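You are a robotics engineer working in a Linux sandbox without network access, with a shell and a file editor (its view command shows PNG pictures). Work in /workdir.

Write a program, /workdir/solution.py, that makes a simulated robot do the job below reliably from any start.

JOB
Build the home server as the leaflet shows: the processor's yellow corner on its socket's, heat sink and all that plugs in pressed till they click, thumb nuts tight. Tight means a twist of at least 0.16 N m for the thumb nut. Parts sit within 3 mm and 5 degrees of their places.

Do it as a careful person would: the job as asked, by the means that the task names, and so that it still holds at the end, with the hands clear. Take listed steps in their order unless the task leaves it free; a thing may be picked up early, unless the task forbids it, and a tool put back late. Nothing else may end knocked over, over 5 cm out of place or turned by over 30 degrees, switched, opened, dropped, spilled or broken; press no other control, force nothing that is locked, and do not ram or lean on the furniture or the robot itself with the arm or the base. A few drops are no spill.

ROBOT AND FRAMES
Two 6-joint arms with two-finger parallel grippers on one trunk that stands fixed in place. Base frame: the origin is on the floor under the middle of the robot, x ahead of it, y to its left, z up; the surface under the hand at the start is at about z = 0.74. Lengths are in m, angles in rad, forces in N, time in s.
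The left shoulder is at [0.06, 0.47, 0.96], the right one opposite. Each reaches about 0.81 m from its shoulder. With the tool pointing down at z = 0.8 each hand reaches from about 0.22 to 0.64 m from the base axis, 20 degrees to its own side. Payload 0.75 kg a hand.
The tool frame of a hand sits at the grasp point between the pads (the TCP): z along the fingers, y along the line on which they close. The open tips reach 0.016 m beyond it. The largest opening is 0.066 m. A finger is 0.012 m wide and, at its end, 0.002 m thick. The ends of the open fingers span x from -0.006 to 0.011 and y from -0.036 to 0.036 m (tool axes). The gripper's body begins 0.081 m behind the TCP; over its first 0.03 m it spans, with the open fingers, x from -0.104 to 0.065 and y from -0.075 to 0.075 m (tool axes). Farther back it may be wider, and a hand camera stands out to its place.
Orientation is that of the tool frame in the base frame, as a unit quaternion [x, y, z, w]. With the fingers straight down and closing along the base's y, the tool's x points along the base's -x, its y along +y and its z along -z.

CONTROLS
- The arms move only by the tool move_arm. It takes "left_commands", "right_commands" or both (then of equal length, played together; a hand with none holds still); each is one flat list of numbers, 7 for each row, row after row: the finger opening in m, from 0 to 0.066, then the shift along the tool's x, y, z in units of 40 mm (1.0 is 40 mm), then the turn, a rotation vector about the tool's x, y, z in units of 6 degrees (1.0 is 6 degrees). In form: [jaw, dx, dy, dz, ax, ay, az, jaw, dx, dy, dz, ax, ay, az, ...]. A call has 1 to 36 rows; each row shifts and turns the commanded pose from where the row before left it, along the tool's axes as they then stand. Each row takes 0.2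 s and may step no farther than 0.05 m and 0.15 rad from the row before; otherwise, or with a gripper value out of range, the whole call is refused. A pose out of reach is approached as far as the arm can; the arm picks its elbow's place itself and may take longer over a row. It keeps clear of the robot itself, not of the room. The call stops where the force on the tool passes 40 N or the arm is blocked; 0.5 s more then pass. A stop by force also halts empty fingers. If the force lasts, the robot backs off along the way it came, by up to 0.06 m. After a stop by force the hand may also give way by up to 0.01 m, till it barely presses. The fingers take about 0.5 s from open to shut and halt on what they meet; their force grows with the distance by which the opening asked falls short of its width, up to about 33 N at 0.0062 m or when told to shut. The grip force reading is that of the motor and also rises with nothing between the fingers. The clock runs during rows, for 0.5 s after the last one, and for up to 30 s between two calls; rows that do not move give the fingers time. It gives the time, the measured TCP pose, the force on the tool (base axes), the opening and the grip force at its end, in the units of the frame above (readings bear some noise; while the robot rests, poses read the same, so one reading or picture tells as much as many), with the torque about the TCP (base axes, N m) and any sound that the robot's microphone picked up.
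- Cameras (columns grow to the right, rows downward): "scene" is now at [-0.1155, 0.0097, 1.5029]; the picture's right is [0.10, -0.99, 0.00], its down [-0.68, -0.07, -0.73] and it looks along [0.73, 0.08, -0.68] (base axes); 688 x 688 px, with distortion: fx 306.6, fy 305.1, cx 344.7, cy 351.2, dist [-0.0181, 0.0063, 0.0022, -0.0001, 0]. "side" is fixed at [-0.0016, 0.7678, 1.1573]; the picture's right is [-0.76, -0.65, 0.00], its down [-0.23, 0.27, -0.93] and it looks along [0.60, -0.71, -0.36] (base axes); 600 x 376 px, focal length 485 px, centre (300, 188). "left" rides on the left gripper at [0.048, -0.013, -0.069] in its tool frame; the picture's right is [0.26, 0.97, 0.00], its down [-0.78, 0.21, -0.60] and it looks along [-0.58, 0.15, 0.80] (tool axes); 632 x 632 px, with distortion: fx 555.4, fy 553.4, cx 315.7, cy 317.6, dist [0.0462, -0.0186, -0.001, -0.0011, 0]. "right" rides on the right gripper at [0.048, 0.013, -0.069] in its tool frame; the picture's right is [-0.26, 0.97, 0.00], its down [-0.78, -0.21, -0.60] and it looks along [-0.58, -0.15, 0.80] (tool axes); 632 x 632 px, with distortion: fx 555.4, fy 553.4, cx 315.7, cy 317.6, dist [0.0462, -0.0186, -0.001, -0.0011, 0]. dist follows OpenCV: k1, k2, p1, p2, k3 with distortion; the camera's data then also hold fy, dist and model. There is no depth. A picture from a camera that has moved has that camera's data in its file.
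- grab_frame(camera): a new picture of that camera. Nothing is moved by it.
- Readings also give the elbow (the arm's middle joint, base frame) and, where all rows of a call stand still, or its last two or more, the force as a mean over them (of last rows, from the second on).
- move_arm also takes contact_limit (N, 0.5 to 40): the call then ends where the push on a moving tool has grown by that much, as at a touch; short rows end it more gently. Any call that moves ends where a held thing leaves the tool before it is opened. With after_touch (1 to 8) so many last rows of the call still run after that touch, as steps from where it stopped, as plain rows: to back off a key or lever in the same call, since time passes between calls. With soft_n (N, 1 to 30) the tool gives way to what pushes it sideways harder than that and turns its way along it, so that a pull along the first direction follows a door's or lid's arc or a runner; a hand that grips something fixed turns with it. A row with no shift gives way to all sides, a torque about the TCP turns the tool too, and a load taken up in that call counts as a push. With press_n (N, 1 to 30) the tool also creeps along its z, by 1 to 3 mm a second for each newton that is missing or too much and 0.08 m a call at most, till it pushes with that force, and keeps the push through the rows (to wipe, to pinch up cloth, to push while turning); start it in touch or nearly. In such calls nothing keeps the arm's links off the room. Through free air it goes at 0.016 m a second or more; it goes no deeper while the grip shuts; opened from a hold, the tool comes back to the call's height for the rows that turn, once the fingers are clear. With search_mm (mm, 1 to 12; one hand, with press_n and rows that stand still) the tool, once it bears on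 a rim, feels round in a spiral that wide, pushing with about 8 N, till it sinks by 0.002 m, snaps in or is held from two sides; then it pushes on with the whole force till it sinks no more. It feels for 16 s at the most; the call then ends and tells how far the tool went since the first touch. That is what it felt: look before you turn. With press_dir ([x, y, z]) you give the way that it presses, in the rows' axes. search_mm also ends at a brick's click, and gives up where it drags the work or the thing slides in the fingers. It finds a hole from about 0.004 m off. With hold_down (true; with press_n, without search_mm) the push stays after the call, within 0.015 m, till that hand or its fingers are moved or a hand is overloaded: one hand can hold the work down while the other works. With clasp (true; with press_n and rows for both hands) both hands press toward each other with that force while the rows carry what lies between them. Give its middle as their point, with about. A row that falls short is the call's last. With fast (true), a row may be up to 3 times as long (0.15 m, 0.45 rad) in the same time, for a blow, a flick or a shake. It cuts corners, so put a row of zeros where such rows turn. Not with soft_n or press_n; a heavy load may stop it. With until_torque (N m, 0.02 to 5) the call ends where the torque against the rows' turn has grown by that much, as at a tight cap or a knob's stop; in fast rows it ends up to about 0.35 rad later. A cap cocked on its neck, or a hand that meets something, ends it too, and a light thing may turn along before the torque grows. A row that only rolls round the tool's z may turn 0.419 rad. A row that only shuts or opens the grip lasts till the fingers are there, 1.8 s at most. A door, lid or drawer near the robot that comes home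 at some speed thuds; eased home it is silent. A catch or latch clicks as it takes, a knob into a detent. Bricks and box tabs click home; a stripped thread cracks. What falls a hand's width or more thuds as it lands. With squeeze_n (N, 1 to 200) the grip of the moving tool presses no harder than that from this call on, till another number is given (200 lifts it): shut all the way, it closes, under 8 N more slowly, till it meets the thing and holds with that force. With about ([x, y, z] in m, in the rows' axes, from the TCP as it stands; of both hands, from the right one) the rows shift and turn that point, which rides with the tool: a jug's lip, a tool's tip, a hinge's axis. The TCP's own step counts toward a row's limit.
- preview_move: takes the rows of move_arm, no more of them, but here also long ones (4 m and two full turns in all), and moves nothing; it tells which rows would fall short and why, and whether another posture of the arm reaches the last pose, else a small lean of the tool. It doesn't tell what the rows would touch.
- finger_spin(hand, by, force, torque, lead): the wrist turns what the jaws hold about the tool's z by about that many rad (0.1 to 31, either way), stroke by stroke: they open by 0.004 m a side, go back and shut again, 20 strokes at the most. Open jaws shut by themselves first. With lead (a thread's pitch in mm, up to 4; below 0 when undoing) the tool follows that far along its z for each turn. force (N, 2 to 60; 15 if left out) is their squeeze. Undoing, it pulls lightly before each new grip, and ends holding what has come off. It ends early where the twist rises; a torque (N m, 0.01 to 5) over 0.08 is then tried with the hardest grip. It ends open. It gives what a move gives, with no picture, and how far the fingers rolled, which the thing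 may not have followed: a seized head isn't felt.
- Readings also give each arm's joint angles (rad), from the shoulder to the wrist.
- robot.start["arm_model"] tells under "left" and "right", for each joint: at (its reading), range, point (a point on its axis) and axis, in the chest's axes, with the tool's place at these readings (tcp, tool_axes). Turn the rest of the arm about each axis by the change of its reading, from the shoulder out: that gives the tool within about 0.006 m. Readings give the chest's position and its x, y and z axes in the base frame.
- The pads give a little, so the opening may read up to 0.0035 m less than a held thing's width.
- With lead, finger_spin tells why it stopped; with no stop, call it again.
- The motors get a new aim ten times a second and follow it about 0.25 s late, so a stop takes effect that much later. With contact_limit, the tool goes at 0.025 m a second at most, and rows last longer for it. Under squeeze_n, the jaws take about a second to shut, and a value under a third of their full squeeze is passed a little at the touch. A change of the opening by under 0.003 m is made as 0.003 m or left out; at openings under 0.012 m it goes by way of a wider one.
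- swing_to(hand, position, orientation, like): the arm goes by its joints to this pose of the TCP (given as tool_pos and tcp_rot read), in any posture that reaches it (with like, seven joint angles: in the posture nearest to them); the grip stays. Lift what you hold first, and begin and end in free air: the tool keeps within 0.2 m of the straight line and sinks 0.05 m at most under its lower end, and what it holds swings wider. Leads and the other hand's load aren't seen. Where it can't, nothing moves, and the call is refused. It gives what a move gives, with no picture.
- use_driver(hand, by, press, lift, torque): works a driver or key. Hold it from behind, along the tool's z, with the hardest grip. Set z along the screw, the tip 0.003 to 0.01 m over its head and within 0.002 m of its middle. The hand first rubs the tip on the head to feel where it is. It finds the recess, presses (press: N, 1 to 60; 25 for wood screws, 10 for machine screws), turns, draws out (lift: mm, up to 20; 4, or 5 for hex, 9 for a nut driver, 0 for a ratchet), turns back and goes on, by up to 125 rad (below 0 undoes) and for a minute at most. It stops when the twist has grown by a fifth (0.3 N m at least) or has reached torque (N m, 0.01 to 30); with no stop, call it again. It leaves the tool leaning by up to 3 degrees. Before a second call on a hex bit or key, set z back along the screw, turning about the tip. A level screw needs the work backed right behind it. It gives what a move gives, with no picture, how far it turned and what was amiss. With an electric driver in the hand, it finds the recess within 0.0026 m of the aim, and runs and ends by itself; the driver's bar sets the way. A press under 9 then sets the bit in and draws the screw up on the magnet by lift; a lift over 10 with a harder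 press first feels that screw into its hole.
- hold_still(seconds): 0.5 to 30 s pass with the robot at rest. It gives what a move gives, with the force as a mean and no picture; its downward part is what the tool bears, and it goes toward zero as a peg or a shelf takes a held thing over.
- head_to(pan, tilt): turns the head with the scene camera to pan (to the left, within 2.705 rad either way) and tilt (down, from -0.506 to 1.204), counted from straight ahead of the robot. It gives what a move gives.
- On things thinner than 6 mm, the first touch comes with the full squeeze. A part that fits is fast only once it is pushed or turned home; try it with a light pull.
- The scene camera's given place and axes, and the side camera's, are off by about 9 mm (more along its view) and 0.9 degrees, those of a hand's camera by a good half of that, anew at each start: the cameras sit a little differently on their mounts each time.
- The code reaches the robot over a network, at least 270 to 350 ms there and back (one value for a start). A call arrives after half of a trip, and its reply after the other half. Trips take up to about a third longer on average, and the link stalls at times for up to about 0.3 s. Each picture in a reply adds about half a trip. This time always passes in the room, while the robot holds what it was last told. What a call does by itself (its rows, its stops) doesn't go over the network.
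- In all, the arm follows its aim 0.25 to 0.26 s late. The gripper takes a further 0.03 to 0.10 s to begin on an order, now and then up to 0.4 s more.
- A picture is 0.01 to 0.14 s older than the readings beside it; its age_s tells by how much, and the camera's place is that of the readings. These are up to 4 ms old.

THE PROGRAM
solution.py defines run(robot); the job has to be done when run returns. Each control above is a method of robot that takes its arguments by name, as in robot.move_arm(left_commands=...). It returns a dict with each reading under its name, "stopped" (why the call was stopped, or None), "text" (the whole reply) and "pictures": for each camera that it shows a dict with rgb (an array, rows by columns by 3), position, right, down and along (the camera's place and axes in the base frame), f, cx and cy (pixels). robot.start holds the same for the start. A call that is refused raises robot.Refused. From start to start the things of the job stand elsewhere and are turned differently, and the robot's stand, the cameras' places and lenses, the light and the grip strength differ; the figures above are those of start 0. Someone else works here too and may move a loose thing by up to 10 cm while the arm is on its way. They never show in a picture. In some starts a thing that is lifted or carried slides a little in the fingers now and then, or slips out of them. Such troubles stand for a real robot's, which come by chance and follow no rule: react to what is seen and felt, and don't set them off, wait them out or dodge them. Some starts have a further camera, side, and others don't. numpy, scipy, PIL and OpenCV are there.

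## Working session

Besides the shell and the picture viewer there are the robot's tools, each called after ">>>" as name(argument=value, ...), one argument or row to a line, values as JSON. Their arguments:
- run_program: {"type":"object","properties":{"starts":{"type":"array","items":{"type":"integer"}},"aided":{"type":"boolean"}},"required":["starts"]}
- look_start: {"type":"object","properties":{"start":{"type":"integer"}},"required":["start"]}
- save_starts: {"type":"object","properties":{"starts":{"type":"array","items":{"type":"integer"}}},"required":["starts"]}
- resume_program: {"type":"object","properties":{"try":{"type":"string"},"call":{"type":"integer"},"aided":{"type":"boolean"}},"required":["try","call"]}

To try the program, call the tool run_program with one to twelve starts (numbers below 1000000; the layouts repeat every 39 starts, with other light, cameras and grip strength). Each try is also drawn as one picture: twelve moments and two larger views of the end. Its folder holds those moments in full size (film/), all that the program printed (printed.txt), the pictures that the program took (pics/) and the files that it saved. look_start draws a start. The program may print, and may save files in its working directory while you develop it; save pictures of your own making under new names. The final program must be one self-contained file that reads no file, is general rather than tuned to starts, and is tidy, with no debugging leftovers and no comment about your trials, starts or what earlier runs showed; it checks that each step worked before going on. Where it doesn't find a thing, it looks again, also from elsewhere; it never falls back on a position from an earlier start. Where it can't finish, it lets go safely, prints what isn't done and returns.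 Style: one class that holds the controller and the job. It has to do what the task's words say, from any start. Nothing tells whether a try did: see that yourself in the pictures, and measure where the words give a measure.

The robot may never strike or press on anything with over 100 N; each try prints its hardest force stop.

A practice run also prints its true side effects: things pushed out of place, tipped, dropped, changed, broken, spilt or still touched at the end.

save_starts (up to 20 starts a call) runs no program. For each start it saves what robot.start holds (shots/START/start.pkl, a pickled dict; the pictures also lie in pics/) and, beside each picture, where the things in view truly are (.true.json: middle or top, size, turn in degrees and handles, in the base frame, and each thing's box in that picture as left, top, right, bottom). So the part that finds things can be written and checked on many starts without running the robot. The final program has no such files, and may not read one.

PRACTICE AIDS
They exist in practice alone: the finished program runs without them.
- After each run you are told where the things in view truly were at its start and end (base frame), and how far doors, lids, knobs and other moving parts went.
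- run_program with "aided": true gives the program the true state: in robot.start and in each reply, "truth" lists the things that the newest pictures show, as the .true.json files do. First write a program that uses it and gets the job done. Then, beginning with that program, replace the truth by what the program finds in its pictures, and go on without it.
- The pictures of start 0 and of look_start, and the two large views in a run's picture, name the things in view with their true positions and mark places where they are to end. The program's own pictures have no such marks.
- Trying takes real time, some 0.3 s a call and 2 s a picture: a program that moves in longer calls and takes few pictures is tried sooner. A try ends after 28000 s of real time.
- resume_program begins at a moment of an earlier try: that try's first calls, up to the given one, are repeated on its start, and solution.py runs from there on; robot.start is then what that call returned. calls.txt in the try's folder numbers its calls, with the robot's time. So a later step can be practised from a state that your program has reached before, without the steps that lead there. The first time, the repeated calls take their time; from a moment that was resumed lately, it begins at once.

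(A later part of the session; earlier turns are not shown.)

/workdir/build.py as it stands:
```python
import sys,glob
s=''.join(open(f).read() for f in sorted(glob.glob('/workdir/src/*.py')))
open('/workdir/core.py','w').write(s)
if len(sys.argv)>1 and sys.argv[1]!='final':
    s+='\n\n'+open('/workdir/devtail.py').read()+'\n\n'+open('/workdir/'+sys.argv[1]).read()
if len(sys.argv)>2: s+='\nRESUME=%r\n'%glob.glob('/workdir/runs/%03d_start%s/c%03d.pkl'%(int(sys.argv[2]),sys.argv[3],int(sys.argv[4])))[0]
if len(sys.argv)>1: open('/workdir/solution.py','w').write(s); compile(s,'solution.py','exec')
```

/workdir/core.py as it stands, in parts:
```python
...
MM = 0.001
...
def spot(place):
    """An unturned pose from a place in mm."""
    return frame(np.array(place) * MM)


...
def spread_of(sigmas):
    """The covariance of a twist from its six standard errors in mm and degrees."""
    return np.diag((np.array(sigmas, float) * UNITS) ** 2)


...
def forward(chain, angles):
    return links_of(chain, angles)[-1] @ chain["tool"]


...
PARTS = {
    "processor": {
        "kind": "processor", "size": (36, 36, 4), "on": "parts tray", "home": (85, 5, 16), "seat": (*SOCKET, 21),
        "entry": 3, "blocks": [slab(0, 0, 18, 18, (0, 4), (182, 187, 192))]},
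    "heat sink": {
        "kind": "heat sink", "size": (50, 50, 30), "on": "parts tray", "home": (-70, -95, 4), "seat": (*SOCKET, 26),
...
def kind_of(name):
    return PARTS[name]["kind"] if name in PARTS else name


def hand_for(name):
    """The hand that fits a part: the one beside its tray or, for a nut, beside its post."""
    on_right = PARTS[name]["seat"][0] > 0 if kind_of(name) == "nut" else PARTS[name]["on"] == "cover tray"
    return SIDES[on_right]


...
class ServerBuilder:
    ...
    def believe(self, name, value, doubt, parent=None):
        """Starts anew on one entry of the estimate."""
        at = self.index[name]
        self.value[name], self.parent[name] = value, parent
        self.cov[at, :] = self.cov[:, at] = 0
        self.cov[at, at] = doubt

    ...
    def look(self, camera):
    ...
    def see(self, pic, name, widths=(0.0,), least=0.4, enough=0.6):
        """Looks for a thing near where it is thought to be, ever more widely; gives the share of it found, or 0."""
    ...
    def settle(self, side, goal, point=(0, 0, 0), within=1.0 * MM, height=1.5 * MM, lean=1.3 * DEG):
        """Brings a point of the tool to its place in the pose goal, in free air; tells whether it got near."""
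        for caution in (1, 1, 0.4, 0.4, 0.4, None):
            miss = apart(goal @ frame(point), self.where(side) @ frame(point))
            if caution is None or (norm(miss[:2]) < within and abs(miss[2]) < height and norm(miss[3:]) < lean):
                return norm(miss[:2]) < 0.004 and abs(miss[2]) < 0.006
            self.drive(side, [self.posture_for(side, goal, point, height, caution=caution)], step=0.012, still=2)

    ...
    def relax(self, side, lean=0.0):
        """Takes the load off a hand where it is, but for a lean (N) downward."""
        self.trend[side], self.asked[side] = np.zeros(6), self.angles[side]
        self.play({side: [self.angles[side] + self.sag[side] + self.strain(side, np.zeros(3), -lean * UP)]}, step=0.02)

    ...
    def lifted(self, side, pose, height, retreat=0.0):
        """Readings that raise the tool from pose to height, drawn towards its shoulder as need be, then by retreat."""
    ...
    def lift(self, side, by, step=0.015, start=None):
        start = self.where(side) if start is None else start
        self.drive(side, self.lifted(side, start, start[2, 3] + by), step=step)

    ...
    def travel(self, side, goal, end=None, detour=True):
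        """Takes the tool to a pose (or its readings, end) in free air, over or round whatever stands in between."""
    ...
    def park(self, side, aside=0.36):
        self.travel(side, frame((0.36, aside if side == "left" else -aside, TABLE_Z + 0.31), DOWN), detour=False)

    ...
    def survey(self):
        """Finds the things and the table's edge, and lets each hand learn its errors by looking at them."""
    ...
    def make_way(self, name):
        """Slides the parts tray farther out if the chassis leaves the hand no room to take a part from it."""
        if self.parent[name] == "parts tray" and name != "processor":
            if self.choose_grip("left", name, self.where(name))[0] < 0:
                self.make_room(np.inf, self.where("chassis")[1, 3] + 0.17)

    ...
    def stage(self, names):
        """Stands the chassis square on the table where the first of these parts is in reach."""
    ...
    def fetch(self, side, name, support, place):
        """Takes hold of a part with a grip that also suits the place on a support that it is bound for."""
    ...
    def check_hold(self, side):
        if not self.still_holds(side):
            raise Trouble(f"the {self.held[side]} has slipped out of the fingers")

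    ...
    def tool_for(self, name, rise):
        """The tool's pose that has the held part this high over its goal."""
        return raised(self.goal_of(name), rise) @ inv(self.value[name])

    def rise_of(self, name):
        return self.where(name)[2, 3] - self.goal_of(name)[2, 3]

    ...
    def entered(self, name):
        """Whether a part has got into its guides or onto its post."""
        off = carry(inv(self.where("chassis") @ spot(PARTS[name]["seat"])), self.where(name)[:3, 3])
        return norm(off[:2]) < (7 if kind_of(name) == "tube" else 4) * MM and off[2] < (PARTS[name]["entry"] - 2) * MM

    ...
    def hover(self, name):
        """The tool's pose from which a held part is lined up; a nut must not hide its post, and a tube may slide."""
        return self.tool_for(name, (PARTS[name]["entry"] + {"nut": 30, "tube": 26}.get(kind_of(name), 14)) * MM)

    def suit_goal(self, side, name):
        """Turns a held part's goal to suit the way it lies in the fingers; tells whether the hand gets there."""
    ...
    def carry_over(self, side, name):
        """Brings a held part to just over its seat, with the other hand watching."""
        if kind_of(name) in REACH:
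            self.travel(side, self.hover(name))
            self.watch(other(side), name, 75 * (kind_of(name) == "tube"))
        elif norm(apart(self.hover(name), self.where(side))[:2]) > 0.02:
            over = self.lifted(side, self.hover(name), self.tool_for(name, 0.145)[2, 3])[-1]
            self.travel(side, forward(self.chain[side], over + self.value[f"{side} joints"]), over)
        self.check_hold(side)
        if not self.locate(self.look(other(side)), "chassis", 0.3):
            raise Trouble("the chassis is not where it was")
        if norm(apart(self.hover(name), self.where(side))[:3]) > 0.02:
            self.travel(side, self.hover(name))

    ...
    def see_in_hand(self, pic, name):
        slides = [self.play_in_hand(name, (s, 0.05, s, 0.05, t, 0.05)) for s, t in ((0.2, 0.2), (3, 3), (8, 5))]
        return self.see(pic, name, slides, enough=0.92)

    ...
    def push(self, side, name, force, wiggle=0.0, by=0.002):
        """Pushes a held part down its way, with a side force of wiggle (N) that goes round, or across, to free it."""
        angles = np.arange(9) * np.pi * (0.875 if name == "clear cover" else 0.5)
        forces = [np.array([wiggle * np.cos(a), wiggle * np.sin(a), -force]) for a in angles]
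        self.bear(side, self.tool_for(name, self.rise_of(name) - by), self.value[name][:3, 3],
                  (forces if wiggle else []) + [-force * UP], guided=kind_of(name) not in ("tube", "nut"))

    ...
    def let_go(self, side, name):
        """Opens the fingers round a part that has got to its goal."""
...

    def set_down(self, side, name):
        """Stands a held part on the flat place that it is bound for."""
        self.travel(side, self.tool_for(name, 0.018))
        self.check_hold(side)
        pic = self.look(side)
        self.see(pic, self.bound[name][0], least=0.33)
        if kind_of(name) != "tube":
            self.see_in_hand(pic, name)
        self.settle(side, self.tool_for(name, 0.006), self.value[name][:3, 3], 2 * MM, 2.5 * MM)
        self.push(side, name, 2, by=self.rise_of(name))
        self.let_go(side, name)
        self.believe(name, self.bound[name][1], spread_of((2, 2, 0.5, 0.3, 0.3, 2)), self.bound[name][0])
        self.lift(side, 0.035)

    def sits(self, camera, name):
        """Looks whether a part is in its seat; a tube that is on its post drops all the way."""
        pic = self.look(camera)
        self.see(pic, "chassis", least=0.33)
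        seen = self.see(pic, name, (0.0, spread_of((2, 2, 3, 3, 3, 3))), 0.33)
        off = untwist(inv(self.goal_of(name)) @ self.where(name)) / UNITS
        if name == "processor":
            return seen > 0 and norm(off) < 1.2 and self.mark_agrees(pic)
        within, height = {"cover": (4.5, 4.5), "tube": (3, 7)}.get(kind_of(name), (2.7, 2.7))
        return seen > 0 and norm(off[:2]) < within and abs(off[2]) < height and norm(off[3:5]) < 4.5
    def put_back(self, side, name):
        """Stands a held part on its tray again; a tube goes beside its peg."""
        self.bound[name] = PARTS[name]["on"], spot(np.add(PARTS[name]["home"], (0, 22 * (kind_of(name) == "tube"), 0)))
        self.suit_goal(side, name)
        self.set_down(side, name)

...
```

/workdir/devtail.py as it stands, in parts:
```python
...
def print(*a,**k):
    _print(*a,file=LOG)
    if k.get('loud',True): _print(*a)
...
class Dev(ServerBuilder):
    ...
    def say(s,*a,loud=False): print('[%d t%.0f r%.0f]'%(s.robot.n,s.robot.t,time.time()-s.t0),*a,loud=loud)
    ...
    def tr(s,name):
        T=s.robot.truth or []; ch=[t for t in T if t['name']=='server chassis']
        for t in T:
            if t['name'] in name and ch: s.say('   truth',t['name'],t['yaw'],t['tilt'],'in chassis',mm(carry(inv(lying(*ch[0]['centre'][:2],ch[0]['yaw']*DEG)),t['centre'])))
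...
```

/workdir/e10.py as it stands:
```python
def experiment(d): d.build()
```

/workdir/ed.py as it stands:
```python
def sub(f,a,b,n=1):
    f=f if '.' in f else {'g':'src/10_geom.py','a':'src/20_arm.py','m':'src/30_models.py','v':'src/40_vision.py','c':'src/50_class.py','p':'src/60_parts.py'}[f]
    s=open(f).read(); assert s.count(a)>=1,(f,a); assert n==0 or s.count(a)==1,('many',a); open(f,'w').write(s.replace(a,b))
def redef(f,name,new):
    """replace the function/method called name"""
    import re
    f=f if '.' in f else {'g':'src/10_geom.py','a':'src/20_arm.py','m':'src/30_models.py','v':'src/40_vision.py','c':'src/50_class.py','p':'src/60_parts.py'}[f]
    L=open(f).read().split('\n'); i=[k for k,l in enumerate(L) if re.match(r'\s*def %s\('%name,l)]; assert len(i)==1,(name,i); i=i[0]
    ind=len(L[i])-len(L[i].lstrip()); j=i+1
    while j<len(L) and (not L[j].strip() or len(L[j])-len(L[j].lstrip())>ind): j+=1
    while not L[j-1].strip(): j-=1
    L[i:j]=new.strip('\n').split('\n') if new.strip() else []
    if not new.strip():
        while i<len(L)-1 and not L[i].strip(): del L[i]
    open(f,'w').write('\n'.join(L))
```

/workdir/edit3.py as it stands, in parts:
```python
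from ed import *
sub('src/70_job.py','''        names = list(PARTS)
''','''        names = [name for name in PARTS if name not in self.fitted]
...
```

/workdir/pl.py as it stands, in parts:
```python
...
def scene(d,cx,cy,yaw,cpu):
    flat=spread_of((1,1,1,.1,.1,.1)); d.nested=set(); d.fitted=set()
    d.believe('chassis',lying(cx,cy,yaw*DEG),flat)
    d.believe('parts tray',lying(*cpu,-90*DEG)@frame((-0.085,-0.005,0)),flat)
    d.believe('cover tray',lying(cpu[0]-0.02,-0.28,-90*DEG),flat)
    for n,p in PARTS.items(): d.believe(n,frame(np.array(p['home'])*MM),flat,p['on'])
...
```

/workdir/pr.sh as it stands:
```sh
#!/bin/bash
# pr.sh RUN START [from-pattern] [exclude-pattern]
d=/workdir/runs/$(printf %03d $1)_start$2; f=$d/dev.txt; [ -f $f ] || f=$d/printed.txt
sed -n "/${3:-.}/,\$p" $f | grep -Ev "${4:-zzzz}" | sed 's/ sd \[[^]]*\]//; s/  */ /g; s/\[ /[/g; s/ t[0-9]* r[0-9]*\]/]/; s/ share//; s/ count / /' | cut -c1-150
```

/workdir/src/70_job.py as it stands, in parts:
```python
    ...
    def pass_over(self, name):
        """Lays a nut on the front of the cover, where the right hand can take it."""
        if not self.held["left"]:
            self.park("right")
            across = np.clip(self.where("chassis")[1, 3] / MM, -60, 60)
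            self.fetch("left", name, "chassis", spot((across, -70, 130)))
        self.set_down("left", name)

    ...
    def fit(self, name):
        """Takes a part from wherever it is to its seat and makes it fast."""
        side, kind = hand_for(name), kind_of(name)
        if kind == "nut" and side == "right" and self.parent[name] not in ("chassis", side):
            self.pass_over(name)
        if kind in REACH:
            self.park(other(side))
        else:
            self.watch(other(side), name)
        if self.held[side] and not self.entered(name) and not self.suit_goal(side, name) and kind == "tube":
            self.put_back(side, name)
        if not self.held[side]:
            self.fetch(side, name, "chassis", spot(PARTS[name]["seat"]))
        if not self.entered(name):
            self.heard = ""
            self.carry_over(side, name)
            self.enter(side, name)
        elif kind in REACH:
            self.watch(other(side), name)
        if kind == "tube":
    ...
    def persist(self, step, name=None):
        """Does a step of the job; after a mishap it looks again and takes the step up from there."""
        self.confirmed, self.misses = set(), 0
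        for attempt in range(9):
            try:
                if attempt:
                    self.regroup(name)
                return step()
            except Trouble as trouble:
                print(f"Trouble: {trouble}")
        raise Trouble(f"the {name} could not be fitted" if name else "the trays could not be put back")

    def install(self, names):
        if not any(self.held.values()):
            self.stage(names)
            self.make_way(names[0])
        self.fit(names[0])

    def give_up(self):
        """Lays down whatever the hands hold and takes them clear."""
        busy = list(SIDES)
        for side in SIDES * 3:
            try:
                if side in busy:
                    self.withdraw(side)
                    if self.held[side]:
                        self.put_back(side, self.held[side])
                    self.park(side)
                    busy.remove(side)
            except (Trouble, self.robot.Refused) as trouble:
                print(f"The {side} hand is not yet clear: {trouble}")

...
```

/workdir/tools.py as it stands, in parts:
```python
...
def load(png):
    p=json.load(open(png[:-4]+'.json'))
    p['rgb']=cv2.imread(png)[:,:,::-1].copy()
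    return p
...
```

```bash
cd /workdir && for s in 249 233 212; do echo == $s; ./pr.sh 43 $s "MARK tidy" | grep -v " pic \| settle " | head -42 | cut -c1-135; done
```

```text
== 249
[1206] MARK tidy
[1206] MARK shove chassis
[1208] HOLD chassis 11 of 11 left [-103.9 -81.3 55.9] tilt 55 right [104.0 82.0 55.9] tilt 55 goal [446.1 -123.7] -90.0
[1223] haul left pull [0. 0.] F [-5.1 2.8 3.1] gap 13.5 at [362.7 155.9 788.8]
[1223] haul right pull [0. 0.] F [-5.7 -6.1 5.3] gap 13.5 at [526.9 -43.7 791.5]
[1224] haul left pull [2.7 -5.4] F [-12. 18.2 11.7] gap 13.5 at [364.3 152.3 788.9]
[1224] haul right pull [-1.4 -2.6] F [18.1 17.3 -9.9] gap 13.5 at [522.1 -52.6 791.5]
[1225] haul left pull [5.5 -10.7] F [-11.3 17.9 7. ] gap 10.2 at [363.3 129.5 785.6]
[1225] haul right pull [-2.3 -4.9] F [12.7 15.2 -7.6] gap 13.5 at [520.1 -69.1 791.6]
[1226] haul left pull [5.7 -11.7] F [-8.8 12.8 -1.4] gap 8.9 at [364.5 104.7 785.2]
[1226] haul right pull [-2.2 -6. ] F [12.5 13.7 -7.2] gap 13.5 at [521.0 -90.2 791.7]
[1227] haul left pull [5.3 -11.1] F [-9.9 15.8 4. ] gap 7.9 at [363.2 83.4 785.0]
[1227] haul right pull [-2.5 -7.4] F [8.9 13.2 0. ] gap 13.5 at [521.8 -107.8 791.7]
[1228] haul left pull [4.7 -10.1] F [-8.1 14.6 1.7] gap 7.6 at [363.4 65.0 785.1]
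[1228] haul right pull [-2.2 -8.4] F [7.4 14.7 -0.6] gap 13.5 at [521.4 -126.2 791.7]
[1229] haul left pull [3.8 -9. ] F [-8.2 9.5 -1.1] gap 7.3 at [364.5 47.4 784.7]
[1229] haul right pull [-2. -9.4] F [9.9 18.6 0.2] gap 13.5 at [521.4 -143.7 791.6]
[1230] haul left pull [2.8 -7.5] F [-7.9 14.1 2.7] gap 7.3 at [365.5 29.5 784.7]
[1230] haul right pull [-1.8 -10.4] F [9.2 19.7 -0.5] gap 13.5 at [521.8 -161.8 791.7]
[1231] haul left pull [1.9 -6.9] F [-5.3 9.7 1.3] gap 6.9 at [366.9 13.5 784.7]
[1231] haul right pull [-1.6 -11.6] F [5.5 20.9 -0.1] gap 13.5 at [521.5 -178.9 791.8]
 !call 1232 move_arm stopped in row 4 (right hand): the arm was blocked; the commanded pose is now the measured one
[1241] HUNT 197 chassis True [5.9 22.6 0.0 0.0 0.0 -5.1]
[1241] POS chassis [450.7 -74.3 740.8] yaw -95.6 tilt 0.1
[1241] MARK shove chassis
[1242] HOLD chassis 5 of 5 left [-103.9 -81.3 55.9] tilt 55 right [102.2 82.1 62.2] tilt 40 goal [446.1 -123.7] -90.0
[1255] haul left pull [0. 0.] F [-5.7 4.6 4.3] gap 13.2 at [375.5 32.3 787.9]
[1255] haul right pull [0. 0.] F [-4.7 -2.4 3.3] gap 13.9 at [519.1 -181.3 795.1]
[1256] haul left pull [2.3 -5.6] F [-14.8 23.8 13.5] gap 13.2 at [376.0 30.9 787.4]
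[1256] haul right pull [-1.3 -2.1] F [-8.8 3.1 -0.4] gap 13.9 at [518.5 -182.6 795.3]
[1257] haul left pull [3.6 -9.9] F [-10.8 22.8 8.4] gap 10.2 at [374.5 13.8 783.4]
[1257] haul right pull [-1.6 -3.8] F [-7.6 4.1 0.2] gap 13.9 at [517.5 -192.9 795.1]
[1258] haul left pull [3.1 -10.9] F [-10.5 21.2 4.1] gap 8.3 at [371.6 -5.6 782.3]
[1258] haul right pull [-0.6 -4.6] F [-10.2 4.9 2.2] gap 13.9 at [516.8 -204.4 795.2]
[1259] haul left pull [2.4 -10.6] F [-4.8 17. 1.6] gap 7.3 at [366.5 -22.7 782.4]
[1259] haul right pull [0.9 -5.2] F [-14.5 4.1 3.4] gap 13.9 at [517.1 -214.9 795.5]
[1260] haul left pull [1.9 -7.3] F [-0.6 2.9 -12.5] gap 7.3 at [352.8 -32.8 782.5]
[1260] haul right pull [2.4 -5.6] F [-14.7 7.2 3.9] gap 13.9 at [517.9 -216.3 795.6]
[1261] haul left pull [1.2 -3. ] F [12.1 -17.6 -16.7] gap 6.9 at [350.2 -35.3 783.1]
[1261] haul right pull [3.7 -6.1] F [3.9 12.8 -3.9] gap 13.9 at [518.2 -216.4 795.7]
[1262] haul left pull [0.7 0.1] F [4.7 -15.9 -14.9] gap 6.9 at [353.4 -32.4 783.1]
[1262] haul right pull [5. -6.5] F [2.1 12.8 -2.6] gap 13.9 at [518.3 -216.4 795.7]
== 233
[996] MARK tidy
[996] MARK shove chassis
[998] HOLD chassis 10 of 10 left [-102.2 82.0 62.2] tilt 40 right [102.2 82.1 62.2] tilt 40 goal [364.0 -128.4] -90.4
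[1015] haul left pull [0. 0.] F [-4. 3.3 3.2] gap 13.2 at [446.8 113.6 795.5]
[1015] haul right pull [0. 0.] F [-7.6 -5.3 3.5] gap 13.5 at [444.0 -83.9 795.7]
[1016] haul left pull [1.4 -2.8] F [-11.6 12.8 8.2] gap 13.2 at [450.0 105.8 794.9]
[1016] haul right pull [-0.9 -2.5] F [17.4 16.7 -11.7] gap 13.5 at [440.1 -90.8 796.1]
[1017] haul left pull [0.9 -4.4] F [-9.9 14.8 6.4] gap 13.2 at [456.1 91.0 794.3]
[1017] haul right pull [-0.3 -4.5] F [14.2 18.1 -9.3] gap 13.8 at [434.1 -104.7 796.2]
[1018] haul left pull [-1.3 -4.3] F [-4.2 11.4 1.5] gap 12.6 at [460.4 74.1 794.2]
[1018] haul right pull [1.4 -6.2] F [8.5 18.4 -10.8] gap 13.8 at [430.0 -119.1 796.2]
[1019] haul left pull [-3. -4.4] F [0.4 11.2 0.4] gap 11.1 at [459.0 57.3 794.2]
[1019] haul right pull [3.2 -8.3] F [5.2 21.2 -10.2] gap 13.8 at [428.9 -133.2 796.5]
[1020] haul left pull [-4.5 -4.4] F [3.5 9.2 0.1] gap 10.5 at [457.2 39.3 793.9]
[1020] haul right pull [4.4 -10.3] F [4.2 22.2 -10.3] gap 13.8 at [432.8 -152.0 797.0]
 !call 1021 move_arm stopped in row 5 (right hand): the arm was blocked; the commanded pose is now the measured one
[1030] POS chassis [363.3 -67.4 740.7] yaw -93.1 tilt 0.0
[1030] MARK shove chassis
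[1030] HOLD chassis 5 of 5 left [-102.2 82.0 62.2] tilt 40 right [102.1 82.2 62.2] tilt 40 goal [364.0 -128.4] -90.4
[1044] haul left pull [0. 0.] F [-4.4 4.7 1.9] gap 13.2 at [448.5 28.8 793.9]
[1044] haul right pull [0. 0.] F [3.3 1.1 0.2] gap 13.8 at [437.2 -169.2 796.8]
[1045] haul left pull [1.5 -3.3] F [-14.2 18.3 9.2] gap 13.2 at [451.8 23.8 793.5]
[1045] haul right pull [-1. -2.5] F [10.9 10.3 -2.6] gap 13.8 at [435.8 -173.9 796.9]
[1046] haul left pull [1. -4.9] F [-9.6 16.1 4.1] gap 13.2 at [458.0 10.7 793.2]
[1046] haul right pull [0. -4.6] F [10.9 13.6 -2.9] gap 13.5 at [431.0 -185.6 797.0]
[1047] haul left pull [-0.7 -5.5] F [-4.2 16. 3.2] gap 12.9 at [462.7 -2.1 793.0]
[1047] haul right pull [1.8 -7. ] F [4.9 15.7 -3.5] gap 13.5 at [429.2 -196.3 797.0]
[1048] haul left pull [-3. -5.2] F [-0.6 12.5 -1.8] gap 11.7 at [462.1 -18.0 793.3]
[1048] haul right pull [4.4 -9.3] F [6.2 22.2 -3. ] gap 13.5 at [429.1 -210.0 796.8]
[1049] haul left pull [-3.8 -2.5] F [18.8 -9.3 -9.9] gap 11.1 at [438.6 -36.5 793.6]
[1049] haul right pull [5.9 -8. ] F [-8.8 12.7 0. ] gap 13.8 at [440.9 -229.8 797.1]
[1050] haul left pull [-3.9 0.3] F [7.8 -4.8 -10.9] gap 10.8 at [430.9 -40.8 793.4]
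[1050] haul right pull [6.8 -6.2] F [-18.5 5.5 4.2] gap 13.8 at [443.8 -233.6 797.1]
[1051] haul left pull [-3.5 2.6] F [9.8 -10.9 -10.4] gap 10.8 at [429.9 -40.4 793.6]
[1051] haul right pull [7.5 -4.6] F [-9.3 7.2 5.8] gap 13.8 at [444.3 -233.1 797.1]
[1061] POS chassis [356.3 -138.1 740.6] yaw -86.7 tilt 0.0
[1061] MARK shove parts tray
[1061] HOLD parts tray 10 of 10 left [-128.2 13.0 22.0] tilt 0 goal [443.0 153.6] -91.3
[1068] haul left pull [0. 0.] F [2.3 0.1 4.3] gap 3.6 at [449.8 409.9 754.2]
[1069] haul left pull [0.4 -0.9] F [-9.4 4.5 5.7] gap 3.6 at [449.4 398.0 754.2]
[1070] haul left pull [0.9 -0.9] F [-8.5 4.4 5.3] gap 3.6 at [449.1 377.6 754.1]
[1071] haul left pull [0.8 -0.7] F [-8.4 4. 5.2] gap 3.6 at [451.1 361.3 754.1]
== 212
[1006] MARK tidy
[1006] MARK shove chassis
[1008] HOLD chassis 6 of 6 left [-102.2 82.1 62.2] tilt 40 right [102.2 82.1 62.2] tilt 40 goal [358.3 -65.5] -89.4
[1020] haul left pull [0. 0.] F [-4.2 4.2 2.1] gap 13.3 at [437.6 110.6 794.1]
[1020] haul right pull [0. 0.] F [0.3 -0.3 4.6] gap 13.8 at [439.5 -86.7 795.7]
[1021] haul left pull [1.8 -3.6] F [-17.6 17. 11.5] gap 13.3 at [440.0 105.2 793.6]
[1021] haul right pull [-1.5 -3.2] F [16. 15. -8.2] gap 13.9 at [436.7 -92.0 795.7]
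[1022] haul left pull [1.3 -5.2] F [-11.8 17.4 6.6] gap 13.3 at [447.1 89.7 793.0]
[1022] haul right pull [-0.9 -5.1] F [12.6 16.1 -7.2] gap 13.9 at [430.3 -106.8 796.0]
[1023] haul left pull [-0.6 -5.8] F [-7.2 17.1 2.8] gap 13.1 at [451.7 74.6 792.8]
[1023] haul right pull [0.5 -7.1] F [9.3 19.1 -7.1] gap 13.9 at [426.0 -119.7 796.0]
[1024] haul left pull [-2.9 -5.3] F [-1. 15.2 0.3] gap 10.7 at [450.6 55.5 792.9]
[1024] haul right pull [2.6 -8.8] F [4.7 21.3 -6.1] gap 13.9 at [424.1 -134.3 796.1]
[1025] haul left pull [-4.2 -5.4] F [-1.3 16.9 6.4] gap 10.1 at [447.5 39.3 793.0]
[1025] haul right pull [3.9 -11.1] F [0.6 21.6 -3.8] gap 13.9 at [427.2 -150.1 796.4]
 !call 1026 move_arm stopped in row 3 (right hand): the arm was blocked; the commanded pose is now the measured one
[1035] POS chassis [358.0 -49.0 740.4] yaw -95.2 tilt 0.1
[1035] MARK shove parts tray
[1036] HOLD parts tray 6 of 6 left [-128.2 13.0 22.0] tilt 0 goal [446.5 205.7] -90.3
[1043] haul left pull [0. 0.] F [-3.7 0.1 4.3] gap 3.6 at [449.9 403.8 754.6]
[1044] haul left pull [-0.3 -0.6] F [-10. 5.4 3.2] gap 3.6 at [451.5 389.4 754.4]
[1045] haul left pull [-0.6 -0.6] F [-11. 4.6 2.3] gap 3.6 at [451.5 369.0 754.5]
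[1046] haul left pull [-0.6 -0.4] F [-9.7 4.7 1.3] gap 3.6 at [450.9 350.2 754.9]
[1047] haul left pull [-0.8 -0.8] F [-8.6 4.7 3. ] gap 3.6 at [452.5 335.7 754.4]
[1053] POS parts tray [447.7 202.7 741.2] yaw -90.3 tilt 0.1
The server is built.
[1054] end {'move_arm': 1407, 'grab_frame': 217} cpu 269
```

```bash
cd /workdir && cat q10.py; python3 q10.py runs/04* | grep -o -E "^[0-9_a-z]+|[a-z]+ [0-9:a-z ]*pop[^|]*" | grep -B1 pop | grep -v "^--" | paste - - | head -30
```

```text
import sys,re,glob
for d in sys.argv[1:]:
    out=[]
    for l in open(d+'/dev.txt'):
        m=re.search(r'MARK (install|screw|shove|tidy) ?(.*)',l)
        if m: out.append('| '+''.join(w[:2] for w in (m.group(1)[:0]+m.group(2)).split()))
        m=re.search(r'!heard (\d+) (.*)',l)
        if m: out.append(m.group(1)+':'+m.group(2).strip())
    s=' '.join(out)
    s=re.sub(r'(\| \w* )+(?=\|)','',s)
    print(d[5:],s)
040_start157	grdr 365:snap 367:pop 368:snap 
041_start186	yedr 419:snap 421:pop 422:snap 
043_start247	redr 538:snap 540:pop 541:snap 
```

```bash
cd /workdir && ls shots | tr '\n' ' '; ls shots/5/pics; cat > q13.py <<'E'
import glob,json,re,sys,numpy as np
for d in sorted(glob.glob('runs/0[34][0-9]_*')):
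    try: t=open(d+'/dev.txt').read()
    except: continue
    n=int(d.split('start')[1]); f=glob.glob('shots/%d/pics/*scene.true.json'%(n%39))
    if not f: continue
    T=json.load(open(f[0])); T=T if isinstance(T,list) else T.get('things',T)
    out=[]
    for name,tn in (('chassis','server chassis'),('clear cover','clear cover')):
        m=re.search(r'POS %s \[\s*(\S+)\s+(\S+)\s+\S+\] yaw (\S+)'%name,t); tr=[x for x in T if x['name']==tn]
        if m and tr:
            e=np.array([float(m.group(1)),float(m.group(2))])-np.array(tr[0]['centre'][:2])*1000
            out.append(np.round(e).tolist())
    if out and max(np.abs(out).max(1))>14: print(d,out)
E
python3 q13.py
```

```text
0 1 10 11 12 13 14 15 16 17 18 19 2 20 21 22 23 24 25 26 27 28 29 3 30 31 32 33 34 35 36 37 38 39 4 5 6 7 8 9 000_left.json
000_left.png
000_left.true.json
000_right.json
000_right.png
000_right.true.json
000_scene.json
000_scene.png
000_scene.true.json
000_side.json
000_side.png
000_side.true.json
runs/030_start21 [[-98.0, -125.0], [-56.0, 151.0]]
runs/031_start21 [[-98.0, -125.0], [-56.0, 151.0]]
runs/035_start6 [[-12.0, 76.0], [-1.0, 5.0]]
runs/036_start6 [[-64.0, 110.0]]
```

```bash
cd /workdir && cat > q14.py <<'E'
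import glob,pickle,re,numpy as np
for d in sorted(glob.glob('runs/0[34][0-9]_*')):
    try: L=pickle.load(open(d+'/log.pkl','rb')); t=open(d+'/dev.txt').read()
    except: continue
    for m in re.finditer(r'!call (\d+) move_arm stopped in row (\d+) \((\w+) hand\): the held thing left',t):
        n=int(m.group(1)); side=m.group(3); part=re.findall(r'MARK (.*)',t[:m.start()])[-1]
        last=int(re.findall(r'^\[(\d+) t',t,re.M)[-1]); i=n-1-(last-len(L))
        k=i
        while k>0 and not (L[k][1].get(side+'_commands') and L[k][1][side+'_commands'][0]>0): k-=1
        k+=1
        while not L[k][1].get(side+'_commands'): k+=1
        r0,r=L[k][2],L[i][2]
        print(d[5:],n,part,'row',m.group(2),'calls since grip',i-k,'dt %.1f'%(r['t']-r0['t']),'moved',np.round((np.array(r[side+'_tool_pos'])-r0[side+'_tool_pos'])*1000),'gap0 %.1f'%(r0[side+'_finger_gap']*1e3),r.get('heard'))
E
python3 q14.py
```

```text
030_start21 828 screw near left thumb nut row 13 calls since grip 0 dt 0.0 moved [0. 0. 0.] gap0 0.0 None
031_start21 818 screw near left thumb nut row 31 calls since grip 0 dt 0.0 moved [0. 0. 0.] gap0 0.0 None
031_start21 846 screw near left thumb nut row 7 calls since grip 0 dt 0.0 moved [0. 0. 0.] gap0 0.0 None
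031_start21 877 screw near left thumb nut row 7 calls since grip 0 dt 0.0 moved [0. 0. 0.] gap0 0.0 None
031_start21 904 screw near left thumb nut row 5 calls since grip 0 dt 0.0 moved [0. 0. 0.] gap0 0.0 None
032_start27 629 regroup row 11 calls since grip 25 dt 70.6 moved [-231.  229.  195.] gap0 11.0 thud, thud
032_start6 163 shove chassis row 23 calls since grip 2 dt 8.5 moved [-159. -141.  172.] gap0 34.8 thud, thud, thud
035_start6 165 shove chassis row 22 calls since grip 3 dt 9.3 moved [-160. -138.  152.] gap0 34.8 thud, thud, thud
039_start123 802 screw far right thumb nut row 8 calls since grip 0 dt 0.0 moved [0. 0. 0.] gap0 0.0 None
039_start142 500 install far left spacer tube row 7 calls since grip 1 dt 2.8 moved [ 0. -1. 30.] gap0 13.7 None
039_start142 914 screw far left thumb nut row 34 calls since grip 0 dt 0.0 moved [0. 0. 0.] gap0 0.0 None
040_start156 698 regroup row 2 calls since grip 2 dt 3.2 moved [0. 0. 3.] gap0 5.3 None
040_start159 813 install near left thumb nut row 8 calls since grip 2 dt 5.2 moved [ -3.   2. 113.] gap0 23.8 None
040_start174 505 shove chassis row 6 calls since grip 1 dt 2.8 moved [-0. -1. 29.] gap0 13.4 None
041_start185 636 install far right thumb nut row 6 calls since grip 2 dt 5.2 moved [-1. -0. 89.] gap0 23.1 None
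042_start185 372 install yellow drive row 6 calls since grip 2 dt 5.3 moved [-2. -1. 89.] gap0 6.0 None
042_start212 918 install near left thumb nut row 9 calls since grip 2 dt 5.9 moved [  3.   1. 147.] gap0 23.8 thud
043_start212 814 screw near right thumb nut row 34 calls since grip 0 dt 0.0 moved [0. 0. 0.] gap0 0.0 None
```

```bash
cd /workdir && cp -r src old/src_043 && cat > edit4.py <<'E'
from ed import *
redef('p','set_down','''
    def set_down(self, side, name):
        """Stands a held part on the place that it is bound for, and feels it into its holder if it has one."""
        kind = kind_of(name)
        depth = {"card": 0.019, "stick": 0.0075}.get(kind, 0)
        for _ in range(5):
            self.travel(side, self.tool_for(name, depth + 0.018))
            self.check_hold(side)
            pic = self.look(side)
            self.see(pic, self.bound[name][0], least=0.33)
            if kind != "tube":
                self.see_in_hand(pic, name)
            self.settle(side, self.tool_for(name, depth + 0.005), self.value[name][:3, 3], (1 if depth else 2) * MM)
            if depth:
                self.push(side, name, 3, 2, by=0.007)
            if self.rise_of(name) < max(depth - 0.003, 0.012 * (not depth)):
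                break
            self.relax(side)
        self.push(side, name, 2, by=self.rise_of(name))
        self.let_go(side, name)
        self.believe(name, self.bound[name][1], spread_of((2, 2, 0.5, 0.3, 0.3, 2)), self.bound[name][0])
        self.lift(side, 0.035)
''')
sub('src/70_job.py','''        if self.held[side] and not self.entered(name) and not self.suit_goal(side, name) and kind == "tube":
            self.put_back(side, name)
''','')
redef('src/70_job.py','install','''
    def install(self, names):
        """Fits the first of these parts, with the chassis stood within reach for it."""
        name, side = names[0], hand_for(names[0])
        if self.held[side] and not self.entered(name) and not self.suit_goal(side, name):
            self.put_back(side, name)
        if not any(self.held.values()):
            self.stage(names)
            self.make_way(name)
        self.fit(name)
''')
E
python3 edit4.py; cat > e13.py <<'E'
def experiment(d):
    d.survey(); d.stage(list(PARTS))
    for name in ("first memory module","controller card","boot stick","blue drive","red drive","heat sink","processor"):
        d.fetch("left",name,"chassis",spot(PARTS[name]["seat"]))
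        d.park("left"); n=d.robot.n
        d.put_back("left",name); d.say("PUT",name,d.robot.n-n,loud=True)
    d.park("left")
E
python3 build.py e13.py
```

```text
(no output)
```

>>> run_program(
  starts=[5,8],
  aided=true,
)

```text
start 5: the program ran to its end; ended at 509 s after 206 calls; force stops 0; side effects: none; picture: runs/044_start5/film.png
truly, at the start (base frame, m): server chassis middle [0.483, 0.034, 0.81], turned -84.0 degrees; processor middle [0.488, 0.226, 0.758], turned -90.0 degrees; spacer tube middle [0.58, -0.156, 0.803], turned -88.0 degrees; spacer tube middle [0.582, -0.216, 0.803], turned -88.0 degrees; spacer tube middle [0.585, -0.276, 0.803], turned -88.0 degrees; spacer tube middle [0.588, -0.336, 0.803], turned -88.0 degrees; clear cover middle [0.448, -0.274, 0.771], turned -97.0 degrees; heat sink middle [0.389, 0.382, 0.759], turned -90.0 degrees; memory module middle [0.489, 0.406, 0.762], turned -90.0 degrees; memory module middle [0.489, 0.366, 0.762], turned -90.0 degrees; boot stick middle [0.583, 0.225, 0.765], turned -90.0 degrees; network card middle [0.488, 0.326, 0.775], turned -90.0 degrees; controller card middle [0.488, 0.286, 0.777], turned -90.0 degrees; red drive middle [0.583, 0.325, 0.797], turned -90.0 degrees; yellow drive middle [0.584, 0.405, 0.797], turned -90.0 degrees; blue drive middle [0.583, 0.285, 0.797], turned -90.0 degrees
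truly, at the end (base frame, m): server chassis middle [0.396, 0.037, 0.81], turned -90.0 degrees; processor middle [0.488, 0.225, 0.758], turned -90.0 degrees; spacer tube middle [0.58, -0.156, 0.803], turned -88.0 degrees; spacer tube middle [0.582, -0.216, 0.803], turned -88.0 degrees; spacer tube middle [0.585, -0.276, 0.803], turned -88.0 degrees; spacer tube middle [0.588, -0.336, 0.803], turned -88.0 degrees; clear cover middle [0.448, -0.274, 0.771], turned -97.0 degrees; heat sink middle [0.389, 0.383, 0.759], turned -90.0 degrees; memory module middle [0.488, 0.407, 0.762], turned -91.0 degrees; memory module middle [0.488, 0.366, 0.762], turned -91.0 degrees; boot stick middle [0.583, 0.225, 0.765], turned -90.0 degrees; network card middle [0.488, 0.326, 0.775], turned -91.0 degrees; controller card middle [0.489, 0.285, 0.777], turned -91.0 degrees; red drive middle [0.582, 0.326, 0.797], turned -91.0 degrees; yellow drive middle [0.584, 0.405, 0.797], turned -91.0 degrees; blue drive middle [0.583, 0.285, 0.797], turned -91.0 degrees
[35 t113 r90] HUNT 12 clear cover True [ 11.9 -21.4   0.1  -0.0  -0.3  -9.5]
[79 t222 r147] PUT first memory module 9
[99 t264 r172] PUT controller card 9
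[119 t309 r200] PUT boot stick 11
[139 t355 r228] PUT blue drive 11
[174 t428 r275] PUT red drive 28
[189 t465 r295] PUT heat sink 8
[205 t504 r316] PUT processor 6
[206 t509 r318] end {'move_arm': 213, 'grab_frame': 32} cpu 73

start 8: the program ran to its end; ended at 456 s after 186 calls; force stops 0; side effects: none; picture: runs/044_start8/film.png
truly, at the start (base frame, m): server chassis middle [0.435, 0.032, 0.81], turned -85.0 degrees; processor middle [0.502, 0.23, 0.758], turned -85.0 degrees; spacer tube middle [0.593, -0.153, 0.803], turned -89.0 degrees; spacer tube middle [0.594, -0.213, 0.803], turned -89.0 degrees; spacer tube middle [0.596, -0.273, 0.803], turned -89.0 degrees; spacer tube middle [0.597, -0.333, 0.803], turned -89.0 degrees; clear cover middle [0.447, -0.246, 0.771], turned -89.0 degrees; heat sink middle [0.387, 0.375, 0.759], turned -85.0 degrees; memory module middle [0.485, 0.409, 0.762], turned -85.0 degrees; memory module middle [0.488, 0.369, 0.762], turned -85.0 degrees; boot stick middle [0.596, 0.239, 0.765], turned -85.0 degrees; network card middle [0.492, 0.33, 0.775], turned -85.0 degrees; controller card middle [0.496, 0.29, 0.777], turned -85.0 degrees; red drive middle [0.587, 0.339, 0.797], turned -85.0 degrees; yellow drive middle [0.579, 0.418, 0.797], turned -85.0 degrees; blue drive middle [0.591, 0.299, 0.797], turned -85.0 degrees
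truly, at the end (base frame, m): server chassis middle [0.393, 0.04, 0.81], turned -90.0 degrees; processor middle [0.5, 0.231, 0.758], turned -85.0 degrees; spacer tube middle [0.593, -0.153, 0.803], turned -89.0 degrees; spacer tube middle [0.594, -0.213, 0.803], turned -89.0 degrees; spacer tube middle [0.596, -0.273, 0.803], turned -89.0 degrees; spacer tube middle [0.597, -0.333, 0.803], turned -89.0 degrees; clear cover middle [0.447, -0.246, 0.771], turned -89.0 degrees; heat sink middle [0.386, 0.376, 0.759], turned -85.0 degrees; memory module middle [0.484, 0.41, 0.762], turned -84.0 degrees; memory module middle [0.488, 0.37, 0.762], turned -84.0 degrees; boot stick middle [0.595, 0.241, 0.765], turned -84.0 degrees; network card middle [0.492, 0.33, 0.775], turned -84.0 degrees; controller card middle [0.495, 0.292, 0.777], turned -84.0 degrees; red drive middle [0.587, 0.341, 0.797], turned -85.0 degrees; yellow drive middle [0.578, 0.419, 0.797], turned -84.0 degrees; blue drive middle [0.589, 0.299, 0.797], turned -84.0 degrees
[77 t207 r138] PUT first memory module 8
[97 t250 r162] PUT controller card 9
[113 t287 r185] PUT boot stick 9
[134 t335 r215] PUT blue drive 12
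[153 t375 r242] PUT red drive 12
[170 t413 r265] PUT heat sink 7
[185 t452 r286] PUT processor 6
[186 t456 r288] end {'move_arm': 200, 'grab_frame': 29} cpu 60
```

```bash
cd /workdir && cat > edit4.py <<'E'
from ed import *
sub('p','''            over = self.lifted(side, self.hover(name), self.tool_for(name, 0.145)[2, 3])[-1]
            self.travel(side, forward(self.chain[side], over + self.value[f"{side} joints"]), over)
''','''            for over in self.lifted(side, self.hover(name), self.tool_for(name, 0.145)[2, 3])[-1:]:
                self.travel(side, forward(self.chain[side], over + self.value[f"{side} joints"]), over)
''')
sub('p','''            if depth:
                self.push(side, name, 3, 2, by=0.007)
            if self.rise_of(name) < max(depth - 0.003, 0.012 * (not depth)):
                break
''','''            if not depth:
                break
            self.push(side, name, 3, 2, by=0.007)
            if self.rise_of(name) < depth - 0.003:
                break
''')
sub('src/70_job.py','''            except Trouble as trouble:
                print(f"Trouble: {trouble}")''','''            except (Trouble, self.robot.Refused) as trouble:
                print(f"Trouble: {trouble}")''')
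E
python3 edit4.py && python3 build.py e10.py
```

```text
(no output)
```

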